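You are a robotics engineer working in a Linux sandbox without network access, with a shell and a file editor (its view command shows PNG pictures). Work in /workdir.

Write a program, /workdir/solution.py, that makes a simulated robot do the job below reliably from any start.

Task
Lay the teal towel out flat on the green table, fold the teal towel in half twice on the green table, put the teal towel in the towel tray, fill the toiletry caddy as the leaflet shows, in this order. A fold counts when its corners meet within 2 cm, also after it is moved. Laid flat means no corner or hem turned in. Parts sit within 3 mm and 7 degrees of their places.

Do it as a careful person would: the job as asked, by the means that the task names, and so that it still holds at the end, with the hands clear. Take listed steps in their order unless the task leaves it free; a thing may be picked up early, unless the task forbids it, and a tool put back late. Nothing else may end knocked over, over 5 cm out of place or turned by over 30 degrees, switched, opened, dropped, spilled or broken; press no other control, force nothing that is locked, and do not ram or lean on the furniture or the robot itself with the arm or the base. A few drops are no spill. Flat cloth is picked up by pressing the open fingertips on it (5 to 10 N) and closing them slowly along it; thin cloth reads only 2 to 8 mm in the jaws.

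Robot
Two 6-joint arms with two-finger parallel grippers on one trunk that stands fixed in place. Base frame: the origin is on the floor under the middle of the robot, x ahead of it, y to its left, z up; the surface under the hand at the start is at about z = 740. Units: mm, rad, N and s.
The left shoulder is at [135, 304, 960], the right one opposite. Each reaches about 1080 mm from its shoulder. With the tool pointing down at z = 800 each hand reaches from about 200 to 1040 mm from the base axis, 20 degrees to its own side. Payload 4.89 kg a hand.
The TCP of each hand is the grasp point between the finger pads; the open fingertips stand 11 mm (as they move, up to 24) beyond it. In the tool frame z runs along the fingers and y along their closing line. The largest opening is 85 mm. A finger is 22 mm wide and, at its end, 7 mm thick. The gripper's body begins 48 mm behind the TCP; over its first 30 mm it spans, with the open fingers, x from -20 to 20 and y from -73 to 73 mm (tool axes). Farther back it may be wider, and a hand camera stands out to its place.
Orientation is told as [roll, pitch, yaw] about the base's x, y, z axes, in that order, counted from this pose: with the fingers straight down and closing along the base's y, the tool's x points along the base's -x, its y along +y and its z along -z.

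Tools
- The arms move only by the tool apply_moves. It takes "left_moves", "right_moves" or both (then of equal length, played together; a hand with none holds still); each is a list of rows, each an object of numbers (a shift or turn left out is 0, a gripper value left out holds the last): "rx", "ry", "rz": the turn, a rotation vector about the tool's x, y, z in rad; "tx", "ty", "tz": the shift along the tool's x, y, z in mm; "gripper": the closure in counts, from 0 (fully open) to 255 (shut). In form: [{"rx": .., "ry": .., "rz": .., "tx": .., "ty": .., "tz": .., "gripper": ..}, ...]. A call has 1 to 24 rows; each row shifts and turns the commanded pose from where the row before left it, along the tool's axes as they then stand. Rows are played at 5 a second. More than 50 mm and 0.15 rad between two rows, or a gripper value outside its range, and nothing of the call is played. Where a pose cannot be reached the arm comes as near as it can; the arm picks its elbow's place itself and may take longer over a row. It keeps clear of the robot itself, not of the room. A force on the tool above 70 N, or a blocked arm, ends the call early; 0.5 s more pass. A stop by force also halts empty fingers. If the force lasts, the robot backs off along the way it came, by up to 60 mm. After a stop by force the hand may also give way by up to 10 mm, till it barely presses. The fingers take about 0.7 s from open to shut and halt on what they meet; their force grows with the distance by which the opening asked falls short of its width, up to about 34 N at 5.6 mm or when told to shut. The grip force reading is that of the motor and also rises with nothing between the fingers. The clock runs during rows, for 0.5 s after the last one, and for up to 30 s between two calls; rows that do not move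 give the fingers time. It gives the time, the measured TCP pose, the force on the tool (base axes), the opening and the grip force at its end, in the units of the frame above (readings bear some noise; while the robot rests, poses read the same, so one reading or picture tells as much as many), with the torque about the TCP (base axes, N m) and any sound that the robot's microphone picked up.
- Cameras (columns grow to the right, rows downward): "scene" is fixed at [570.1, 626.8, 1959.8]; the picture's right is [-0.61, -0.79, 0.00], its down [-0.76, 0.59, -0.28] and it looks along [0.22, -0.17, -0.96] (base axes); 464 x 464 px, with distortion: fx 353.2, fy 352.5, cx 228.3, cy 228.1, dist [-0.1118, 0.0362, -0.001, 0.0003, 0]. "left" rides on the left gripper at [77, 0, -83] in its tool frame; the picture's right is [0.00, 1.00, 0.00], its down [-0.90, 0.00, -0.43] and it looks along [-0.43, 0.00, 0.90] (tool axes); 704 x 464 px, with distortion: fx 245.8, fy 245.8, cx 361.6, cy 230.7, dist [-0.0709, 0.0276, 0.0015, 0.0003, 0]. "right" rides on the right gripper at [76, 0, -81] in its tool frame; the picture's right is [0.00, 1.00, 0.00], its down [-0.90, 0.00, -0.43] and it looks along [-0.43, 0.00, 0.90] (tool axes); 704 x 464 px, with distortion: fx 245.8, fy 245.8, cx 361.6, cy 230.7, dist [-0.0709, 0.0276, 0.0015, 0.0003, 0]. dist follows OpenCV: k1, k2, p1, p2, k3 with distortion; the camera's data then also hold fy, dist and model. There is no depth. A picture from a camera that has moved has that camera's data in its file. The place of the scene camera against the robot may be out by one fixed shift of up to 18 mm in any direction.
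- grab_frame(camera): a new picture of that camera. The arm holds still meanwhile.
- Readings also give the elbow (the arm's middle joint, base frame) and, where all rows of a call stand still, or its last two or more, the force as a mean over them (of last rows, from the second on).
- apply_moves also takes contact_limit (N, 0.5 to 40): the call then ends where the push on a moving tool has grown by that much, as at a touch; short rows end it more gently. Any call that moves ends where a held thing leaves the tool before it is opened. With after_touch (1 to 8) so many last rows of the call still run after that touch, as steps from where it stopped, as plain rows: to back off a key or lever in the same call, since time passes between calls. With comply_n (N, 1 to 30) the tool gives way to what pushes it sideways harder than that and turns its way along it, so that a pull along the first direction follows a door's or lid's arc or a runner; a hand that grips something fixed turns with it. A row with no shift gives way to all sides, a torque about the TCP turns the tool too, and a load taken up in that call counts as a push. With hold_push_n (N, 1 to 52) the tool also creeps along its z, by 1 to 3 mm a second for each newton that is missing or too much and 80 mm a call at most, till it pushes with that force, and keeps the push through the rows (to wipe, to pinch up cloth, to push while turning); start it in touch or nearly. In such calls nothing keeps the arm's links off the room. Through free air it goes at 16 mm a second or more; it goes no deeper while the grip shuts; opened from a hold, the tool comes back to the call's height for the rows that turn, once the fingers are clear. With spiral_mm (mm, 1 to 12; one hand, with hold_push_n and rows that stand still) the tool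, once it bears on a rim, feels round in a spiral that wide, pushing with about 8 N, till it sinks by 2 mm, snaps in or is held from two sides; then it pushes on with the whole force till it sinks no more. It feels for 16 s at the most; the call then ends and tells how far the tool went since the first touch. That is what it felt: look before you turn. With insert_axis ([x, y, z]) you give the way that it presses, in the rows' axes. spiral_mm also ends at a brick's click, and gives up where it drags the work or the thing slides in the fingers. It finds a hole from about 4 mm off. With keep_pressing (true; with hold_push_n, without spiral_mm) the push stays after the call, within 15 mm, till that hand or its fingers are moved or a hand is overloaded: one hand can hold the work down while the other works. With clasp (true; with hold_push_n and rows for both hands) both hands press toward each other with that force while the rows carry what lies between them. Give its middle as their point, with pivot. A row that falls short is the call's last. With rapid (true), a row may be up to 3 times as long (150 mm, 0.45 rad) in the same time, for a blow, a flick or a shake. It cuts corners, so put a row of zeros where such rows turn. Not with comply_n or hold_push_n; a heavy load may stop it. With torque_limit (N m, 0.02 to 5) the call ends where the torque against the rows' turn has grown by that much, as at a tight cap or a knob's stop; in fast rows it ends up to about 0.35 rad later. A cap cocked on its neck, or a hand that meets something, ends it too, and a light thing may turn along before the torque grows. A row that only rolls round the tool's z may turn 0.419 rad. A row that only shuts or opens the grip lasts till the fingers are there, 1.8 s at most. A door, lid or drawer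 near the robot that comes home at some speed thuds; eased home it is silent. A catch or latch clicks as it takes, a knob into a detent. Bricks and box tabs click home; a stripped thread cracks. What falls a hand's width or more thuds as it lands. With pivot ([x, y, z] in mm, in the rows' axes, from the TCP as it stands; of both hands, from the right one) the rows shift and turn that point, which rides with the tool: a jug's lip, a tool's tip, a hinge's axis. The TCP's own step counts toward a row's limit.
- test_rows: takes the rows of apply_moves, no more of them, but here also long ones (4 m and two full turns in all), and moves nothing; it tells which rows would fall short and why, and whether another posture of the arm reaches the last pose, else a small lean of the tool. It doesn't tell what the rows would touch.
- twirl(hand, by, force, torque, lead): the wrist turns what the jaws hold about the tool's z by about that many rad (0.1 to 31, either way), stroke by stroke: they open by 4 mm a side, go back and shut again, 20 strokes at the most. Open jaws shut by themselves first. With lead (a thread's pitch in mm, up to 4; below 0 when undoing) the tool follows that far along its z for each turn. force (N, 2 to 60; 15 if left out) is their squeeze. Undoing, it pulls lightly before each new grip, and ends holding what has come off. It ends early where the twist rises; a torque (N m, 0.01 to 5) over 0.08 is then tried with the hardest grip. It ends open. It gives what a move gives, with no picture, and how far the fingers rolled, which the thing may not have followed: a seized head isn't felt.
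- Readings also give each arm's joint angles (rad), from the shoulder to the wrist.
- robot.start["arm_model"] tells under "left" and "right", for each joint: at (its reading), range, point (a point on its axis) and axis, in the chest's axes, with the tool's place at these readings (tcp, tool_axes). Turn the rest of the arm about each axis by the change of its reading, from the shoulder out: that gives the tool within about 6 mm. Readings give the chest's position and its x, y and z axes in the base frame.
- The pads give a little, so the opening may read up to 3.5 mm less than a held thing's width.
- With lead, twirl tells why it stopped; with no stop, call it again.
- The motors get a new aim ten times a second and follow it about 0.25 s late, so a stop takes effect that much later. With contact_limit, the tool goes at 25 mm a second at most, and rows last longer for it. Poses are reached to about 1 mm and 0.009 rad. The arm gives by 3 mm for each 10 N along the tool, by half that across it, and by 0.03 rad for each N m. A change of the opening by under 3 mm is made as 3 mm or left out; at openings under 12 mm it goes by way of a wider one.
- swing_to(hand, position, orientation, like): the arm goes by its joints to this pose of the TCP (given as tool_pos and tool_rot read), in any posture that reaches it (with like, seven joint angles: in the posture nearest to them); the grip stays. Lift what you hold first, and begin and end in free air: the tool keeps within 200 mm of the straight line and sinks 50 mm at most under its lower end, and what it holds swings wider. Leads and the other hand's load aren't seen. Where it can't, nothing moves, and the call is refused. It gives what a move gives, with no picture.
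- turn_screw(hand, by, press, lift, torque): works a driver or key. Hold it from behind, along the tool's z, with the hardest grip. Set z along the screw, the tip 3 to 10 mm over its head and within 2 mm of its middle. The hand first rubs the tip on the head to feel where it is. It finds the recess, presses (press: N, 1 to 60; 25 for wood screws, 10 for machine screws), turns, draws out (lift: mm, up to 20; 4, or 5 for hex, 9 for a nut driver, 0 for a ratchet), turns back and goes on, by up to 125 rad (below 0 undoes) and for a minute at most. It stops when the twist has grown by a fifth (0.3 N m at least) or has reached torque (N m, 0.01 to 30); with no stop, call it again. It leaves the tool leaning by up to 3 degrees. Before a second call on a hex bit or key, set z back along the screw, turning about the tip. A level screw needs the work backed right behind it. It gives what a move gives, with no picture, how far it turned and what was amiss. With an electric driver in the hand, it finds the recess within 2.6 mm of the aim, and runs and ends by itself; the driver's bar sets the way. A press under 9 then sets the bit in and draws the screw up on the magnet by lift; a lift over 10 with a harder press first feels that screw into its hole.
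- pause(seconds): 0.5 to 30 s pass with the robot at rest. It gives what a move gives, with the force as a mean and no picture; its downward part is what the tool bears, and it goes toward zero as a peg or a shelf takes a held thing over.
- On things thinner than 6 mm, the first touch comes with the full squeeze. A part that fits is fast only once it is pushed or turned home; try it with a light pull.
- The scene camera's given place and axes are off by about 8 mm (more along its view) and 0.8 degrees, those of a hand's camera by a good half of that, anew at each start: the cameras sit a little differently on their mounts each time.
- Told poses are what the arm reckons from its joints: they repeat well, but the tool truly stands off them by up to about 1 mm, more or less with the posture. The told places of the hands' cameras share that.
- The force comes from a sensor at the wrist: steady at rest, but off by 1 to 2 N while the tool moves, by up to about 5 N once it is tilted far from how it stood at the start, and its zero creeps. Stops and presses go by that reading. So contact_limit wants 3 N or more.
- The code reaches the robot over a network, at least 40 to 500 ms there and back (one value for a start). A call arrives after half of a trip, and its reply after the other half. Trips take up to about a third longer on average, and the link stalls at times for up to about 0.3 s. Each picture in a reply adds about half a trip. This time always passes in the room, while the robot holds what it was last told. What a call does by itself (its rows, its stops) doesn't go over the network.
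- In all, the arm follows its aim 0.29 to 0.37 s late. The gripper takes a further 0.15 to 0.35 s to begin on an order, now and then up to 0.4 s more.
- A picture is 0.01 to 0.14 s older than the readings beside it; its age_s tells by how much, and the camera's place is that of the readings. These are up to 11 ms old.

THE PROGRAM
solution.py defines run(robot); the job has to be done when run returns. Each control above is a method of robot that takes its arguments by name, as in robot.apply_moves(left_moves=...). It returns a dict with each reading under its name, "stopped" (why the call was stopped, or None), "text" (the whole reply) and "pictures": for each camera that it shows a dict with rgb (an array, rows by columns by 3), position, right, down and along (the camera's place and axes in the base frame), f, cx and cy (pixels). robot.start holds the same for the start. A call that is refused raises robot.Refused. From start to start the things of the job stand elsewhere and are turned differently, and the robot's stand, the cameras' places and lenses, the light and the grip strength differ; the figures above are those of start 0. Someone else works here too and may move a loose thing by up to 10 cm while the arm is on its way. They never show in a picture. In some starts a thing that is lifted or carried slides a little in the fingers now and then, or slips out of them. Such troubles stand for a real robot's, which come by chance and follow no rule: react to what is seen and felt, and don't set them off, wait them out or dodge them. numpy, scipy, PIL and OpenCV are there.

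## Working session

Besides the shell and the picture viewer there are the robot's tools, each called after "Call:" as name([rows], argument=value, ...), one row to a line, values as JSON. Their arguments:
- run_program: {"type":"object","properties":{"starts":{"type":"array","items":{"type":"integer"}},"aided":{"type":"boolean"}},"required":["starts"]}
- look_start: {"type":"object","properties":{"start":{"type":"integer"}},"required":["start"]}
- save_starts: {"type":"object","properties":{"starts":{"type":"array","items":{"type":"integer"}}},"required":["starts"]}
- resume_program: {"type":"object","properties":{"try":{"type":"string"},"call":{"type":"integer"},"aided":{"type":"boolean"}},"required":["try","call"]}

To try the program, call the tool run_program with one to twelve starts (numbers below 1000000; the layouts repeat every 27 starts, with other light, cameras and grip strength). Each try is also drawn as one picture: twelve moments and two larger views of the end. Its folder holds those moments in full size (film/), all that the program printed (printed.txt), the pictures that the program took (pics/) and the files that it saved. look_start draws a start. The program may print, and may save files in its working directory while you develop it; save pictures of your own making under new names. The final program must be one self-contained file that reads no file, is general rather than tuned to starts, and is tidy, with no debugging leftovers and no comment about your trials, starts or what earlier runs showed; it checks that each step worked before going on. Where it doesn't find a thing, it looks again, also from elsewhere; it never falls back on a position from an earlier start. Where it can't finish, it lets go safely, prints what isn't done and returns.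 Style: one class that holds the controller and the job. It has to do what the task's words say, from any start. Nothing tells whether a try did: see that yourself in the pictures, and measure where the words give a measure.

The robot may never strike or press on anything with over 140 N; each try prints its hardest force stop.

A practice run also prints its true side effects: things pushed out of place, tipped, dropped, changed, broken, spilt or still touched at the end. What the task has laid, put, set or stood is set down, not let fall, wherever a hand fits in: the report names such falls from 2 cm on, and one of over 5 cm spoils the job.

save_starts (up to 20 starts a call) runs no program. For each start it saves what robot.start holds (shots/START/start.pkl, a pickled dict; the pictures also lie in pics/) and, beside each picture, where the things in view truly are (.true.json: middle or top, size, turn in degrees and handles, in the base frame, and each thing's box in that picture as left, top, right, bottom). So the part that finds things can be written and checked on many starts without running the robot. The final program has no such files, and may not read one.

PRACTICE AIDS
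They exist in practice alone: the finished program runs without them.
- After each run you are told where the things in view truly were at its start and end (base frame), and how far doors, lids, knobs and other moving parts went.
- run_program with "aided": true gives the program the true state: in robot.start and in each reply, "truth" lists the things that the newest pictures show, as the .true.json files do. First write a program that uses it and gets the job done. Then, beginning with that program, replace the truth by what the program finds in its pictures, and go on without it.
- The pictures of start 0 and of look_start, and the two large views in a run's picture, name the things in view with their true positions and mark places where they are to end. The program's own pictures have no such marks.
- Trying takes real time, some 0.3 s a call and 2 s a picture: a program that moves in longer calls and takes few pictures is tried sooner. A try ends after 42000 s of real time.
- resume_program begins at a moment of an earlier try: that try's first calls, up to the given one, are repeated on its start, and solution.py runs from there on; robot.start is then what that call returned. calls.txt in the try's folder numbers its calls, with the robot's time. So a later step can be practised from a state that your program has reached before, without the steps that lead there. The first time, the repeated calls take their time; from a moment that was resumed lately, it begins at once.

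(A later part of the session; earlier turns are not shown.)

```bash
cd /workdir; grep -v "caddy\|force on the tool\|flatspot" runs/029_start16/log.txt | sed 's/ open [0-9.]*//; s/ top [0-9]*//' | cut -c1-150 | head -90
```

```text
#19 t35 table [  7.  421.8] 45.41 z 739.7
#25 t46 parts 9
#29 t55 SEE (87,302,3) (-48,243,2) (-110,279,9) (129,131,6)
      area 0.257 box (208,211) room 49 (-88,154)f18 (-108,282)f22 (-23,288)f29 (81,303)f19 (101,268)f47 (101,278)f25 (131,130)f5 (38,100)f18
#33 t73 pinch l(117,140,3) o6.4
#35 t80  carry l(-53,203,636) | (20,149,402) (-88,203,145) (-102,203,245) (-52,202,639)
#42 t97 tail right (-56,219,164) o3.2 | (16,156,399) (-54,214,141) (-96,246,248) (-52,202,639)
#43 t103  carry r(-271,134,381) l(147,-67,381) | (-12,14,190) (-278,133,358) (-147,57,151) (149,-68,384)
#44 t108  carry r(-164,361,66) l(254,158,65) | (31,113,4) (-171,355,44) (-132,123,4) (255,156,68)
#46 t111  letgo (34,110,4) (-147,415,6) (-127,123,4) (256,157,68)
#48 t114 NEAR (-149,125) (34,110,4) (-147,415,6) (-127,123,4) (256,157,68)
      found [-124.4  124.4] f5
#52 t128 pinch r(-106,147,5) o8.0
#53 t134  carry r(-145,62,376) l(209,60,380) | (235,90,116) (-178,69,116) (-158,51,354) (211,59,383)
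#54 t138  carry r(-144,300,125) l(211,300,124) | (221,89,31) (-187,102,3) (-154,287,102) (212,297,127)
#56 t142  letgo (221,112,28) (-187,102,3) (-153,287,101) (201,249,14)
#60 t148 NEAR (-166,100) (221,112,28) (-187,102,3) (-153,287,101) (201,249,14)
      found [-186.8  103.1] f4
#64 t164 pinch l(-174,119,4) o6.0
#65 t170  carry l(97,122,455) r(-124,120,460) | (115,119,61) (115,121,454) (-127,110,450) (-98,213,88)
#66 t172  carry r(-129,-60,425) l(91,-60,424) | (110,-49,30) (109,-62,421) (-133,-68,415) (-126,32,53)
#68 t179  carry r(-144,217,106) OFF(-3,-6,1) l(91,215,104) | (85,-16,-137) (105,214,100) (-147,207,102) (-192,7,-96)
#69 t179   drape {'lead': -14.8, 'width': 228.0}
#70 t183  carry r(-137,400,15) l(91,413,13) | (115,30,3) (106,413,12) (-140,387,12) (-182,44,3)
#72 t187  letgo (115,30,3) (97,444,11) (-111,439,9) (-182,44,3)
#77 t195 SEE (115,30,3) (97,444,11) (-111,439,9) (-182,44,3)
      area 0.908 box (297,419) room 30 (-185,44)f6 (-141,439)f37 (-136,436)f29 (98,446)f4 (113,31)f4
#79 t198 NEAR (113,31) (115,30,3) (97,444,11) (-111,439,9) (-182,44,3)
      found [114.7  31.2] f4
#83 t213 pinch r(-167,54,4) o2.8 l(98,42,4) o6.9
#84 t216  carry r(-168,64,275) l(98,51,276) | (116,49,273) (127,250,11) (-96,256,3) (-179,65,285)
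#85 t219  carry r(-176,-60,426) l(90,-59,425) | (108,-61,422) (120,-26,39) (-163,-55,24) (-187,-57,433)
#86 t224  carry r(-173,216,105) l(92,215,105) | (110,213,102) (124,5,-133) (-167,-20,-146) (-183,215,114)
#87 t224   drape {'lead': 9.3, 'width': 265.7}
#88 t228  carry r(-175,423,12) l(90,414,13) | (108,413,13) (121,33,3) (-178,28,3) (-185,420,21)
#90 t231  letgo (109,445,10) (121,33,3) (-178,28,3) (-181,442,8)
#95 t239 SEE (109,445,10) (121,33,3) (-178,28,3) (-181,442,8)
      area 1.007 box (297,421) room 33 (-180,30)f5 (-180,446)f5 (110,448)f4 (117,33)f3
RESULT flat t239
#95 t239   foldspot [-146.   14.    0.]
#97 t243 NEAR (117,33) (109,445,10) (121,33,3) (-178,28,3) (-181,442,8)
      found [118.5  33.7] f2
#101 t258 pinch r(-163,40,4) o4.8 l(100,44,4) o6.9
#102 t261  carry r(-164,50,276) l(101,53,276) | (112,249,9) (119,53,276) (-170,49,272) (-184,237,8)
#103 t263  carry r(-132,-60,425) l(132,-59,426) | (148,-28,37) (150,-60,426) (-136,-61,420) (-146,-45,39)
#104 t268  carry r(-129,215,105) l(136,215,104) | (167,9,-128) (154,214,104) (-134,214,101) (-128,-3,-142)
#105 t268   drape {'lead': 14.5, 'width': 264.0}
#106 t272  carry r(-131,243,165) l(134,229,166) | (149,29,3) (151,228,166) (-135,241,161) (-149,39,3)
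#107 t272 NEAR (149,14) (149,29,3) (151,228,166) (-135,241,161) (-149,39,3)
      found [146.1  29.7] f3
#107 t272   lower [146.1  29.7  -0.6]
#108 t277  carry r(-131,62,25) l(133,58,24) | (149,29,3) (151,57,23) (-135,61,20) (-149,39,3)
#110 t281  letgo (149,29,3) (148,30,10) (-143,37,8) (-149,40,3)
#115 t289 SEE (149,29,3) (148,30,10) (-143,37,8) (-149,40,3)
      area 0.506 box (210,303) room 22 (-147,39)f7 (-147,245)f8 (157,237)f6 (148,30)f5
#115 t289 fold1 True box(210,303) t289 (149,29,3) (148,30,10) (-143,37,8) (-149,40,3)
RESULT fold1 True box(210,303) t289 top-bottom [[6.0, -2.0], [-1.0, 1.0]]
#115 t289  preslide (149,29,3) (148,30,10) (-143,37,8) (-149,40,3)
#121 t306  slid (149,-17,-24) (149,-24,-14) (-144,-23,-1) (-150,-21,-7)
#125 t312 NEAR (-147,179) (149,-17,-24) (149,-24,-14) (-144,-23,-1) (-150,-21,-7)
      found [-136.8  180.5] f4
#132 t331 pinch r(-124,146,4) o10.8
#132 t331  side inset 23 l(-128,-4,9) o5.2 (146,-21,-19) (146,-26,-9) (-144,-25,19) (-148,-19,14)
#133 t333  carry r(-95,147,65) l(-94,-1,70) | (146,-21,-19) (146,-26,-9) (-109,-22,80) (-114,-17,75)
#134 t338  carry r(-153,-35,294) l(-6,-34,296) | (33,-79,50) (52,-25,48) (1,-56,311) (-2,-58,306)
#136 t344  carry r(-152,197,108) l(-6,198,108) | (56,71,14) (60,82,9) (-5,176,126) (-7,176,121)
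#137 t344 NEAR (18,33) (56,71,14) (60,82,9) (-5,176,126) (-7,176,121)
a corner of the towel is not where it should be
#142 t364  letgo (82,229,3) (82,280,5) (47,409,46) (54,392,30)
#147 t371 SEE (82,229,3) (82,280,5) (47,409,46) (54,392,30)
      area 0.340 box (213,237) room 70 (-113,230)f10 (-144,417)f6 (-5,451)f18 (37,427)f25 (50,381)f23 (81,230)f4
#147 t371 fold1 False box(213,237) t371 (82,229,3) (82,280,5) (47,409,46) (54,392,30)
RESULT fold1 False box(213,237) t371 top-bottom [[-6.0, 16.0], [0.0, 52.0]]
#151 t376 SEE (82,229,3) (82,280,5) (47,409,46) (54,392,30)
      area 0.331 box (210,234) room 72 (-113,230)f10 (-142,416)f6 (-2,449)f12 (42,416)f20 (80,230)f4
#151 t376 fold1 False box(210,234) t376 (82,229,3) (82,280,5) (47,409,46) (54,392,30)
RESULT fold1 False box(210,234) t376 top-bottom [[-6.0, 16.0], [0.0, 52.0]]
#155 t380 SEE (82,229,3) (82,280,5) (47,409,46) (54,392,30)
      area 0.339 box (212,237) room 70 (-113,231)f11 (-143,417)f5 (-6,451)f19 (38,427)f23 (81,230)f4
#160 t398 pinch l(64,246,6) o0.0
the fingers did not catch the towel
FAILED the towel does not lie folded in its tray
```

```bash
cd /workdir; wc -l src/*.py dev/*.py; cat src/00_head.py src/10_motion.py
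```

```text
   345 src/00_head.py
    71 src/10_motion.py
   149 src/20_see.py
   462 src/30_towel.py
    40 src/35_job.py
   295 src/40_caddy.py
     4 src/90_run.py
   131 dev/base.py
    32 dev/e1.py
    49 dev/e10.py
    41 dev/e11.py
    42 dev/e12.py
    62 dev/e13.py
    71 dev/e14.py
    31 dev/e15.py
    57 dev/e16.py
    38 dev/e17.py
    25 dev/e18.py
    22 dev/e19.py
    25 dev/e2.py
    27 dev/e3.py
    14 dev/e4.py
    29 dev/e5.py
    24 dev/e6.py
    33 dev/e7.py
    10 dev/e8.py
    31 dev/e9.py
    26 dev/lab1.py
    17 dev/lab2.py
    19 dev/labels.py
    12 dev/lane.py
    19 dev/lay.py
    10 dev/layouts.py
     6 dev/leaf.py
    13 dev/map.py
    14 dev/mk.py
    65 dev/mock.py
    12 dev/mont.py
    14 dev/r1.py
     4 dev/r2.py
    11 dev/r3.py
     9 dev/r4.py
    11 dev/reachtab.py
    14 dev/t1.py
    44 dev/tail1.py
    64 dev/tail2.py
    19 dev/tailt.py
    10 dev/tailv.py
     9 dev/traytab.py
   121 dev/v1.py
    30 dev/v2.py
    23 dev/v3.py
    51 dev/v4.py
    14 dev/v5.py
    19 dev/vis.py
  2840 total
"""Lay a towel flat, fold it twice, put it in its tray and fill a toiletry caddy.

Lengths are in mm and angles in rad. Towel work is planned in table coordinates (u, v):
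u runs along the near edge toward the tray, v runs into the table from that edge.
"""
import itertools
import math
from collections import namedtuple

import cv2
import numpy as np
from scipy import ndimage, optimize
from scipy.spatial.transform import Rotation

PI = math.pi
UP = np.array([0.0, 0.0, 1.0])

# Robot
HANDS = ('left', 'right')
TOOL_DOWN = np.diag([-1.0, 1.0, -1.0])
ARM_BASE = {'left': np.array([60.0, 420.0, 960.0]), 'right': np.array([60.0, -420.0, 960.0])}
MAX_STRETCH = 812.0
MAX_WRIST = 2.9
TIP = 24.0

# Colours as log(R/G), log(B/G), log(G), each relative to the table top
PALETTE = {
    'table': (0, 0, -.1), 'teal': (-.39, .11, -.4), 'board': (.23, -.11, -.1), 'wood': (.33, -.28, 0),
    'dark wood': (.38, -.38, -.8), 'white': (.12, .1, .3), 'grey': (.1, .05, -.5), 'green': (-.27, -.24, -.45),
    'pink': (.53, .22, -.3), 'blue': (-.33, .5, -.5), 'orange': (.6, -.62, -.3), 'lavender': (.24, .38, 0),
    'yellow': (.27, -1, .1), 'terracotta': (.52, -.15, -.25), 'brown': (.41, -.13, -.68)}

# Towel and tray
TOWEL_WIDTH = 295.0
TOWEL_LENGTH = 410.0
LAYER = 5.0
INSET = 16.0
OVERHANG = 27.0
FOLDED_SIZES = {1: (300.0, 205.0), 2: (208.0, 153.0)}
WHOLE_LANE = (-20, 230), 420, 1
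TRAY_INSIDE = (228.0, 288.0)
TRAY_HEIGHT = 28.0
MAP_PITCH = 1.5
MAP = np.stack(np.meshgrid(np.arange(-360, 640, MAP_PITCH), np.arange(-90, 600, MAP_PITCH)), -1)

# inward: the direction that halves the corner; flaw: how far it is from a sharp right angle between straight edges
Corner = namedtuple('Corner', 'point inward flaw')
Shape = namedtuple('Shape', 'line corners area')

# Caddy: x runs from the leaflet's left to its right, y from front to back
BOARD_HEIGHT = 9.0
CADDY_SIZE = (200.0, 122.0)
CADDY_HEIGHT = 20.0
POCKET_DEPTH = 10.0
POCKET_PLAY = 1.2
BOTTLE_WIDTH = 30.0
BOTTLE_BODY = 62.0
LABEL_HALF_ANGLE = 1.34

# top: diameter or sides of the top face; foot: the same of what enters a pocket;
# hold: how far the fingertips reach down from the top; seat: height of the foot over the pocket's floor
Part = namedtuple('Part', 'name colour top foot height hold place seat')
PARTS = (
    Part('shampoo', 'green', (22,), (30,), 77, 12, (-72, 35), 0),
    Part('conditioner', 'pink', (22,), (30,), 77, 12, (-24, 35), 0),
    Part('shower gel', 'blue', (22,), (30,), 77, 12, (24, 35), 0),
    Part('body lotion', 'orange', (22,), (30,), 77, 12, (72, 35), 0),
    Part('lip balm tin', 'yellow', (34,), (34,), 23, 8, (72, -27), 0),
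    Part('cotton bud pot', 'terracotta', (40,), (40,), 50, 18, (14, -27), 0),
    Part('soap dish', 'white', (58, 46), (58, 46), 20, 6.5, (-60, -27), 0),
    Part('pot lid', 'brown', (42,), None, 17, 7, (14, -27), 43),
    Part('soap', 'lavender', (44, 32), None, 15.5, 4.5, (-60, -27), 12.5))
BOTTLES = PARTS[:4]


# ---------------------------------------------------------------- geometry

def wrap(angle, period=2 * PI):
    return (angle + period / 2) % period - period / 2


def unit(angle):
    return np.stack([np.cos(angle), np.sin(angle)], -1)


def bearing(vector):
    return math.atan2(vector[1], vector[0])


def norm(vectors):
    return np.linalg.norm(vectors, axis=-1)


def turned(points, angle):
    cos, sin = math.cos(angle), math.sin(angle)
    return np.asarray(points, float) @ np.array([[cos, sin], [-sin, cos]])


def placed(spot, points):
    """Points given in the axes of a spot (x, y, turn), in the axes that the spot is given in."""
    return spot[:2] + turned(points, spot[2])


def raised(points, z):
    points = np.asarray(points, float)
    return np.concatenate([points, np.broadcast_to(z, points.shape[:-1])[..., None]], -1)


def grid(centre, half, pitch):
    steps = np.arange(-half, half + pitch / 2, pitch)
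    return np.stack(np.meshgrid(steps, steps), -1) + centre


def outline(size, count=32):
    """Points and outward normals of a circle (one size) or a rectangle (two), about the origin."""
    if len(size) == 1:
        normals = unit(np.arange(count) * 2 * PI / count)
        return normals * size[0] / 2, normals
    normals = np.repeat(unit(np.arange(4) * PI / 2), count // 4, 0)
    sideways = np.tile(np.linspace(-.7, .7, count // 4), 4)[:, None] * turned(normals, PI / 2)
    return (normals + sideways) * size / 2, normals


def outside(points, size):
    """How far points lie outside a circle or rectangle about the origin; negative within."""
    if len(size) == 1:
        return norm(points) - size[0] / 2
    return (np.abs(points) - np.divide(size, 2)).max(-1)


def fingertip(opening):
    """How far the fingertips stand beyond the TCP."""
    return np.interp(opening, (23, 44, 58, 85), (24.3, 22.4, 19.8, 11.4))


def attitude(yaw, lean=(0, 0)):
    """Tool axes for a yaw and a lean (a level vector: where the fingers tilt to, and by how much)."""
    turn = Rotation.from_rotvec([lean[1], -lean[0], 0]) * Rotation.from_rotvec([0, 0, yaw])
    return turn.as_matrix() @ TOOL_DOWN


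def posture(hand, position, axes):
    """Stretch of the arm, the bearing of its first joint and the turn of its last one for a tool pose."""
    wrist = position - 242 * axes[:, 2] - ARM_BASE[hand]
    radius = math.sqrt(max(wrist[0] ** 2 + wrist[1] ** 2 - 134 ** 2, 1))
    swing = bearing(wrist) + math.atan2(134, radius) * (1 if hand == 'left' else -1)
    ahead = raised(unit(swing), 0)
    link = np.cross(axes[:, 2], np.cross(UP, ahead))
    link /= norm(link)
    turn = math.atan2(np.cross(link, axes[:, 0]) @ axes[:, 2], -link @ axes[:, 0])
    return math.hypot(radius - 100 * link @ ahead, wrist[2] - 100 * link[2]), swing, turn


def coordinates(hand, position, axes):
    """A pose as position, yaw and lean, the yaw unwrapped so that blending stays in the wrist's range."""
    level = norm(axes[:2, 2])
    lean = axes[:2, 2] * math.atan2(level, -axes[2, 2]) / max(level, 1e-9)
    spin = (attitude(0, lean) @ TOOL_DOWN).T @ axes @ TOOL_DOWN
    yaw = sum(posture(hand, position, axes)[1:])
    return np.r_[position, yaw + wrap(bearing(spin[:, 0]) - yaw), lean]


def azimuth(hand, point):
    return bearing(point[:2] - ARM_BASE[hand][:2])


def distance(hand, point):
    return norm(point[..., :2] - ARM_BASE[hand][:2])


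def within_reach(hand, position, axes):
    """The pose, drawn toward the arm's base as far as the arm's length asks."""
    while posture(hand, position, axes)[0] > MAX_STRETCH + 2 and distance(hand, position) > 300:
        position = position - raised(2 * unit(azimuth(hand, position)), 0)
    return position, axes


def aim(hand, tip, yaw, toward, lean=0.0):
    """The pose with the fingertips at a point that leans toward a bearing no more than it has to."""
    for lean in np.arange(lean, max(lean + .01, 1.3), .02):
        axes = attitude(yaw, lean * unit(toward))
        position = tip - TIP * axes[:, 2]
        if posture(hand, position, axes)[0] < MAX_STRETCH:
            break
    return position, axes


def outward(hand, tip, lean=0.0, roll=0.0):
    """The pose that reaches farthest: leaning away from the arm's base, the camera on top unless rolled."""
    for aside in np.arange(.08, .5, .02):
        toward = azimuth(hand, tip) + (-aside if hand == 'left' else aside)
        pose = aim(hand, tip, toward + PI + roll, toward, lean)
        if abs(posture(hand, *pose)[2]) < MAX_WRIST + .04:
            break
    return pose


# ---------------------------------------------------------------- pictures

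def remounted(view, error):
    """The view with its camera shifted and turned by a mount error, in the camera's own axes."""
    position, axes = view['told']
    return dict(view, position=position + error[:3] @ axes, axes=Rotation.from_rotvec(error[3:]).as_matrix() @ axes)


def project(view, points):
    local = (points - view['position']) @ view['axes'].T
    depth = np.maximum(local[..., 2], 1e-3)
    x, y = local[..., 0] / depth, local[..., 1] / depth
    k1, k2, p1, p2, k3 = view['dist']
    r2 = x * x + y * y
    gain = 1 + k1 * r2 + k2 * r2 ** 2 + k3 * r2 ** 3
    pixels = np.stack([view['cx'] + view['f'] * (x * gain + 2 * p1 * x * y + p2 * (r2 + 2 * x * x)),
                       view['cy'] + view['fy'] * (y * gain + 2 * p2 * x * y + p1 * (r2 + 2 * y * y))], -1)
    return np.where(r2[..., None] < 4, pixels, -1e4)


def sample(view, image, points):
    """An image's values where points (rows by columns by 3) appear; NaN where they are out of sight."""
    return cv2.remap(image, project(view, points).astype(np.float32), None, cv2.INTER_LINEAR,
                     borderMode=cv2.BORDER_CONSTANT, borderValue=(np.nan,) * 4)


def share(views, colours, points):
    """In what share of the views that see them the points have one of these colours."""
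    wanted = [list(PALETTE).index(colour) for colour in colours]
    seen = np.array([sample(view, np.where(view['hidden'], np.nan, np.isin(view['label'], wanted)).astype(np.float32),
                            points) for view in views])
    return np.nansum(seen, 0) / np.maximum(np.isfinite(seen).sum(0), 1)


def find_edges(view, points, normals, reach, rising):
    """Search across an outline for its edge; gives which points have one, its pixels and its pixel normals."""
    steps = np.arange(-reach - .5, reach + .6, .25)
    profiles = sample(view, view['contrast'], points[:, None] + steps[:, None] * normals[:, None])
    slopes = ndimage.gaussian_filter1d(np.nan_to_num(profiles), 2, axis=1, order=1, mode='nearest') * 4
    strength = slopes[..., 0] if rising else norm(slopes)
    rows, best = np.arange(len(points)), strength[:, 2:-2].argmax(1) + 2
    before, peak, after = (strength[rows, best + shift] for shift in (-1, 0, 1))
    found = np.isfinite(profiles).all((1, 2)) & (peak >= np.maximum(before, after)) & (peak > (2 if rising else 5))
    offsets = steps[best] + .125 * np.clip((before - after) / (before - 2 * peak + after - 1e-9), -1, 1)
    edge = (points + offsets[:, None] * normals)[found]
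    pixels = project(view, edge)
    across = turned(project(view, edge + .1 * np.cross(normals[found], UP)) - pixels, PI / 2)
    return found, pixels, across / norm(across)[:, None]


def fit_outline(views, model, guess, slack, reaches, rising=False, far_side=False, mount=False):
    """Fit model(parameters) -> (points, normals) to the edges in the views.

    slack holds each parameter's expected spread about the guess. With mount, the last six parameters
    are the camera's mount error. Gives the parameters and the share of the outline that agrees.
    """
    def cameras(x):
        return [remounted(view, x[-6:]) for view in views] if mount else views

    def misses(x):
        points = model(x)[0]
        return np.concatenate([((project(view, points[used]) - pixels) * across).sum(1)
                               for view, (used, pixels, across) in zip(cameras(x), edges)])

    fitted = guess = np.array(guess, float)
    for reach in reaches:
        points, normals = model(fitted)
        edges, sought = [], 0
        for view in cameras(fitted):
            sight = points - view['position']
            facing = (sight * normals).sum(1) > -.08 * norm(sight) if far_side else np.ones(len(points), bool)
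            used = np.flatnonzero(facing & np.isfinite(sample(view, view['contrast'], points[None])[0, :, 0]))
            if len(used):
                found, pixels, across = find_edges(view, points[used], normals[used], reach, rising)
                edges.append((used[found], pixels, across))
            else:
                edges.append((used, np.zeros((0, 2)), np.zeros((0, 2))))
            sought += len(used)
        fitted = optimize.least_squares(lambda x: np.r_[misses(x), (x - guess) / slack * .3], fitted, x_scale=slack,
                                        loss='cauchy', f_scale=reach / 3).x
    return fitted, (np.abs(misses(fitted)) < .7).sum() / max(sought, 24)


def flat_model(points, normals):
    """Model of a level outline with the parameters x, y, z, yaw."""
    return lambda x: (raised(turned(points, x[3]) + x[:2], x[2]), raised(turned(normals, x[3]), 0))


def match(area, size, pitch):
    """For each cell, how well an area fills a circle or rectangle there and ends around it, and at what yaw."""
    cells = grid(0, pitch * math.ceil((norm(size) / 2 + 7) / pitch), pitch)
    yaws = np.arange(0, PI, PI / 24) if len(size) == 2 else [0.0]
    scores = []
    for yaw in yaws:
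        gap = outside(turned(cells, -yaw), size)
        within, around = gap < -1, (gap > 1.5) & (gap < 6)
        scores.append(cv2.filter2D(area, -1, within / within.sum() - around / around.sum(), borderType=cv2.BORDER_CONSTANT))
    return np.max(scores, 0), np.asarray(yaws)[np.argmax(scores, 0)]


def largest(mask):
    labels, count = ndimage.label(mask)
    return labels == np.bincount(labels[mask]).argmax() if count else mask


def lowest_tips(mask, points):
    """The downward tips of the largest patch in a mask over an upright grid of points, its rows rising."""
    mask = largest(ndimage.binary_opening(mask))
    rows = ndimage.gaussian_filter1d(np.where(mask.any(0), mask.argmax(0), len(mask)).astype(float), .7)
    tips = np.flatnonzero((rows == ndimage.minimum_filter1d(rows, 21)) & (rows < rows.min() + 50) & mask.any(0))
    return [points[mask[:, column].argmax(), column] for column in tips]


def crossing(one, other):
    """Where two rays, each given by its start and a point near its target, pass each other, and by how much they miss."""
    (a, along_a), (b, along_b) = ((start, through - start) for start, through in (one, other))
    spans = np.linalg.lstsq(np.c_[along_a, -along_b], b - a, rcond=None)[0].clip(.7, 1.3)
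    a, b = a + spans[0] * along_a, b + spans[1] * along_b
    return (a + b) / 2, norm(a - b)


def straight_line(points):
    """A point on the line through some points, its direction from the first to the last, and their scatter."""
    centre = points.mean(0)
    _, spread, axes = np.linalg.svd(points - centre, full_matrices=False)
    return centre, axes[0] * np.sign(axes[0] @ (points[-1] - points[0])), spread[1] / math.sqrt(len(points))


def trace(mask):
    """The outline, the convex corners and the area of the largest patch in a mask over MAP."""
    mask = largest(ndimage.binary_opening(mask))
    if mask.sum() < 1500:
        return None
    columns, rows = max(cv2.findContours(mask.astype(np.uint8), cv2.RETR_EXTERNAL, cv2.CHAIN_APPROX_NONE)[0], key=len)[:, 0].T
    line = ndimage.gaussian_filter1d(MAP[rows, columns], 1, axis=0, mode='wrap')
    run = np.cumsum(norm(line - np.roll(line, 1, 0)))
    line = np.stack([np.interp(np.arange(0, run[-1], 2), run, axis, period=run[-1]) for axis in line.T], -1)
    before, after = line - np.roll(line, 9, 0), np.roll(line, -9, 0) - line
    bend = np.arctan2((turned(before, -PI / 2) * after).sum(1), (before * after).sum(1))
    corners = []
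    for index in np.flatnonzero((bend > .8) & (bend == ndimage.maximum_filter1d(bend, 19, mode='wrap'))):
        (a, along_a, rough_a), (b, along_b, rough_b) = (
            straight_line(line[(index + side * np.arange(4, 24)) % len(line)]) for side in (-1, 1))
        point = a + along_a * np.linalg.lstsq(np.c_[along_a, -along_b], b - a, rcond=None)[0][0]
        blunt = norm(line - point).min()
        flaw = 12 * abs(along_a @ along_b) + 3 * (rough_a + rough_b) + blunt
        corners.append(Corner(point if blunt < 10 else line[index], unit(bearing(along_a + along_b)), flaw))
    return Shape(line, corners, cv2.contourArea(line.astype(np.float32)))


class Housekeeper:
    """Controls the robot and does the job."""

    def __init__(self, robot):
        self.robot = robot
        self.reading = robot.start
        self.mount = {camera: np.zeros(6) for camera in (*HANDS, 'scene')}
        self.tints = dict.fromkeys(self.mount, (0, np.float32([-.13, -.1, 5.2])))
        self.table_z = 740.0
        self.origin = self.heading = self.board = self.caddy = self.tray = None
        self.towel_view = WHOLE_LANE
        self.taken = np.zeros(MAP.shape[:2], bool)
        self.last_seen = {}
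        self.seated = set()

    # ------------------------------------------------------------ moving

    def pose(self, hand):
        rotation = Rotation.from_euler('xyz', self.reading[hand + '_tool_rot'])
        return np.array(self.reading[hand + '_tool_pos'], float), rotation.as_matrix() @ TOOL_DOWN

    def opening(self, hand):
        return self.reading[hand + '_opening']

    def play(self, rows, **options):
        """Play rows, given by hand; False if a call was stopped."""
        for first in range(0, len(next(iter(rows.values()))), 24):
            moves = {hand + '_moves': rows[hand][first:first + 24] for hand in rows}
            self.reading = self.robot.apply_moves(**moves, **options)
            if self.reading['stopped']:
                return False
        return True

    def move(self, *stations, step=45.0, opening=None, rest=1, **options):
        """Go through stations, each a dict of hand: (position, axes); False if stopped on the way."""
        rows = {hand: [] for hand in stations[0]}
        at = {hand: self.pose(hand) for hand in rows}
        grip = {} if opening is None else {'gripper': round((85 - opening) * 3)}
        for station in stations:
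            legs = {hand: (coordinates(hand, *at[hand]), coordinates(hand, *within_reach(hand, *station[hand]))) for hand in rows}
            count = max(math.ceil(max(norm(b[:3] - a[:3]) / step, norm(b[3:] - a[3:]) / .14, .1)) for a, b in legs.values())
            for hand, (a, b) in legs.items():
                for blend in np.linspace(a, b, count + 1)[1:]:
                    position, axes = at[hand]
                    at[hand] = blend[:3], attitude(blend[3], blend[4:])
                    change = np.r_[(blend[:3] - position) @ axes, Rotation.from_matrix(axes.T @ at[hand][1]).as_rotvec()]
                    rows[hand].append(dict(zip(('tx', 'ty', 'tz', 'rx', 'ry', 'rz'), change.tolist()), **grip))
        return self.play({hand: rows[hand] + [{}] * rest for hand in rows}, **options)

    def shift(self, hands, offset, **options):
        return self.move({hand: (self.pose(hand)[0] + offset, self.pose(hand)[1]) for hand in hands}, **options)

    def set_fingers(self, hands, opening):
        self.play({hand: [{'gripper': round((85 - opening) * 3)}] for hand in hands})

    def go(self, position, axes, **options):
        return self.move({'left': (position, axes)}, **options)

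    def park(self, hand):
        """Raise a hand and take it back beside the robot."""
        position, axes = self.pose(hand)
        home = raised(ARM_BASE[hand][:2] + (380, 100 if hand == 'left' else 0), self.table_z + 330)
        inward = (home - position) * (1, 1, 0) * .1
        self.move({hand: (raised((position + inward)[:2], max(position[2], self.table_z + 220)), axes)},
                  {hand: (home, attitude(0 if hand == 'left' else 1.5))}, opening=85, rest=0)

    def can_turn_to(self, xy, yaw):
        """Whether the left wrist reaches this yaw with the tool upright."""
        return abs(posture('left', raised(xy, 900), attitude(yaw))[2]) < MAX_WRIST
```

```bash
cd /workdir; cat src/20_see.py
```

```text
    # ------------------------------------------------------------ looking

    def world(self, uv, height=0.0):
        """Base-frame points from table coordinates and a height over the table."""
        return raised(self.origin + turned(np.multiply(uv, (1, -1)), self.heading), self.table_z + np.asarray(height))

    def on_table(self, points):
        return turned(np.asarray(points)[..., :2] - self.origin, -self.heading) * (1, -1)

    def look(self, camera='left', load=None):
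        picture = self.robot.grab_frame(camera=camera)['pictures'][camera]
        told = picture['position'], np.array([picture['right'], picture['down'], picture['along']])
        view = remounted(dict(picture, told=told), self.mount[camera])
        view['hidden'] = self.gripper_mask(camera, view, load)
        rgb = cv2.GaussianBlur(picture['rgb'].astype(np.float32), (0, 0), .7)
        tint = np.log(rgb + 6) @ np.float32([[1, 0, 0], [-1, -1, 1], [0, 1, 0]])
        tint -= self.table_tint(camera, view, tint)
        view['label'] = np.argmin([norm((tint - np.float32(colour)) * np.float32([1, 1, .22])) for colour in PALETTE.values()], 0)
        tint[view['hidden']] = rgb[view['hidden']] = np.nan
        view['tint'] = tint
        view['contrast'] = rgb @ np.float32([[1, .3, 1, 0], [0, .3, -1, -1], [-.5, .3, 0, 1]])
        return view

    def table_tint(self, camera, view, tint):
        """The commonest greenish tint at the table's height, from the camera's widest view so far."""
        seen = sample(view, tint, raised(grid((900, 200), 1100, 30), self.table_z)).reshape(-1, 3)
        seen = seen[(seen[:, 0] + seen[:, 1] < -.07) & (np.abs(seen[:, 0] - seen[:, 1]) < .4) & (seen[:, 2] > 4.6)]
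        alike = norm(seen[:, None, :2] - seen[:, :2]) < .035
        if len(seen) and alike.sum(1).max() > self.tints[camera][0]:
            self.tints[camera] = alike.sum(1).max(), np.median(seen[alike[alike.sum(1).argmax()]], 0)
        return self.tints[camera][1]

    def gripper_mask(self, camera, view, load):
        """The pixels of a hand's camera that its own fingers and palm hide, and a part that it holds."""
        mask = np.zeros(view['rgb'].shape[:2], np.uint8)
        if camera in HANDS:
            position, axes = self.pose(camera)
            margin = 2 if self.mount[camera].any() else 8
            inner, tip = self.opening(camera) / 2, fingertip(self.opening(camera))
            finger = np.array([(inner - margin, tip + margin), (inner + 10 + margin, tip + margin),
                               (inner - margin, tip - 45), (inner + 40 + margin, tip - 46), (85, -62), (25, -62)])
            bodies = [[(x, y, z) for y, z in profile for x in (-12 - margin, 14 + margin)]
                      for profile in (finger, finger * (-1, 1), [(-45, -46), (45, -46), (-45, -62), (45, -62)])]
            if load:
                rim = outline([norm(load.foot or load.top) + 6])[0]
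                bodies.append(np.vstack([raised(rim, tip - load.hold + depth) for depth in (-4, load.height + 4)]))
            for body in bodies:
                pixels = project(view, position + body @ axes.T)
                cv2.fillConvexPoly(mask, cv2.convexHull(pixels[pixels[:, 0] > -5e3].astype(np.int32)), 1)
        return mask > 0

    def look_at(self, target, span, turn, lean=0.0, opening=85):
        """A picture from the left hand a span away from a target; turn is the wrist's, lean is away from the camera."""
        yaw = azimuth('left', target) + .2 + turn
        axes = attitude(yaw, -lean * unit(yaw + PI * (abs(turn) < 2)))
        position = target - axes @ (np.array([-.2, 0, .98]) * span + (77, 0, -83))
        self.go(position, axes, opening=opening, rest=2)
        return self.look()

    def find_table(self):
        """Set table coordinates from the scene camera."""
        for _ in range(3):
            for hand in HANDS:
                self.park(hand)
            view = self.look('scene')
            cells = grid((900, 200), 1100, 5)
            tint = sample(view, view['tint'], raised(cells, self.table_z))
            top = largest(ndimage.binary_opening((norm(tint[..., :2]) < .06) & (np.abs(tint[..., 2]) < .6), iterations=2))
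            if not top.any():
                continue
            centre, sides, degrees = cv2.minAreaRect(cells[top].astype(np.float32))
            if min(sides) > 500:
                inward = math.radians(degrees + 90 * (sides[0] > sides[1]))
                inward += PI * (unit(inward) @ centre < 0)
                self.heading = wrap(inward + PI / 2)
                self.origin = centre - unit(inward) * min(sides) / 2
                return view
        raise RuntimeError('the table was not found')

    def table_patch(self, view, side):
        """The middle of the wooden thing that stands on one side of the table's near half (+1: toward u)."""
        cells = grid((side * 330, 310), 300, 5)
        wooden = share([view], ('board', 'wood', 'dark wood', 'orange'), self.world(cells, 10)) > .5
        labels, count = ndimage.label(ndimage.binary_opening(ndimage.binary_closing(wooden, iterations=2), iterations=4))
        if not count:
            return np.array([side * 330.0, 210.0])
        return cells[labels == np.bincount(labels[labels > 0]).argmax()].mean(0)

    # ------------------------------------------------------------ the caddy's place, and the camera's

    def caddy_outline(self):
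        """Edges of the caddy's top that are in the open, with normals that point onto the wood."""
        points, normals = outline(CADDY_SIZE, 48)
        edges = [(points, -normals)]
        for part in PARTS:
            if part.foot and part not in self.seated:
                points, normals = outline(np.add(part.foot, POCKET_PLAY))
                edges.append((points + part.place, normals))
        return tuple(np.vstack(column) for column in zip(*edges))

    def search_caddy(self, view):
        """The caddy's rough x, y, z, yaw in one view, wherever and however it stands."""
        top = self.table_z + BOARD_HEIGHT + CADDY_HEIGHT
        cells = grid(view['position'][:2], 360, 2)
        slopes = np.gradient(sample(view, view['contrast'], raised(cells, top))[..., 0])[::-1]
        slopes = [cv2.GaussianBlur(np.nan_to_num(slope / (np.hypot(*slopes) + 4)), (0, 0), 1) for slope in slopes]
        points, normals = self.caddy_outline()
        best = -1, None
        for yaw in np.arange(-PI, PI, PI / 60):
            columns, rows = np.round(turned(points, yaw) / 2).astype(int).T + 60
            score = 0
            for slope, weights in zip(slopes, turned(normals, yaw).T):
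                kernel = np.zeros((121, 121), np.float32)
                np.add.at(kernel, (rows, columns), weights / len(points))
                score = score + cv2.filter2D(slope, -1, kernel, borderType=cv2.BORDER_CONSTANT)
            if score.max() > best[0]:
                best = score.max(), np.r_[cells.reshape(-1, 2)[score.argmax()], top, yaw]
        return best[1]

    def calibrate(self, near):
        """Look at the caddy from several sides, and fit its place together with the hand camera's mount error."""
        model = flat_model(*self.caddy_outline())
        for offset in ((0, 60), (0, 160), (-120, 60), (0, -40)):
            view = self.look_at(self.world(near + offset), 330, PI / 2)
            caddy, agreement = fit_outline([view], model, self.search_caddy(view), (9, 9, 9, .1), (5, 3, 2), rising=True)
            if agreement < .5:
                continue
            views = [view] + [self.look_at(caddy[:3], 210, turn, lean)
                              for turn, lean in ((2.5, 0), (.5, 0), (.5, .5), (-1.3, .5), (-1.7, 0))]
            fitted, agreement = fit_outline(views, model, np.r_[caddy, np.zeros(6)], (9, 9, 9, .1, 9, 9, 9, .02, .02, .02),
                                            (9, 9, 5, 3, 2, 1.5), rising=True, mount=True)
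            if agreement > .6:
                self.caddy, self.mount['left'] = fitted[:4], fitted[4:]
                self.table_z = self.caddy[2] - CADDY_HEIGHT - BOARD_HEIGHT
                return
        raise RuntimeError('the caddy was not found')

    def track_caddy(self, views):
        """Update the caddy's place from views of it; False if it is not to be seen."""
        model = flat_model(*self.caddy_outline())
        for search in (False, True):
            guess = self.search_caddy(views[-1]) if search else self.caddy.copy()
            guess[2] = self.table_z + BOARD_HEIGHT + CADDY_HEIGHT
            fitted, agreement = fit_outline(views, model, guess, (5, 5, .1, .05), (3, 2, 1.2), rising=True)
            if agreement > .4:
                self.caddy = fitted
                return True
        return False
```

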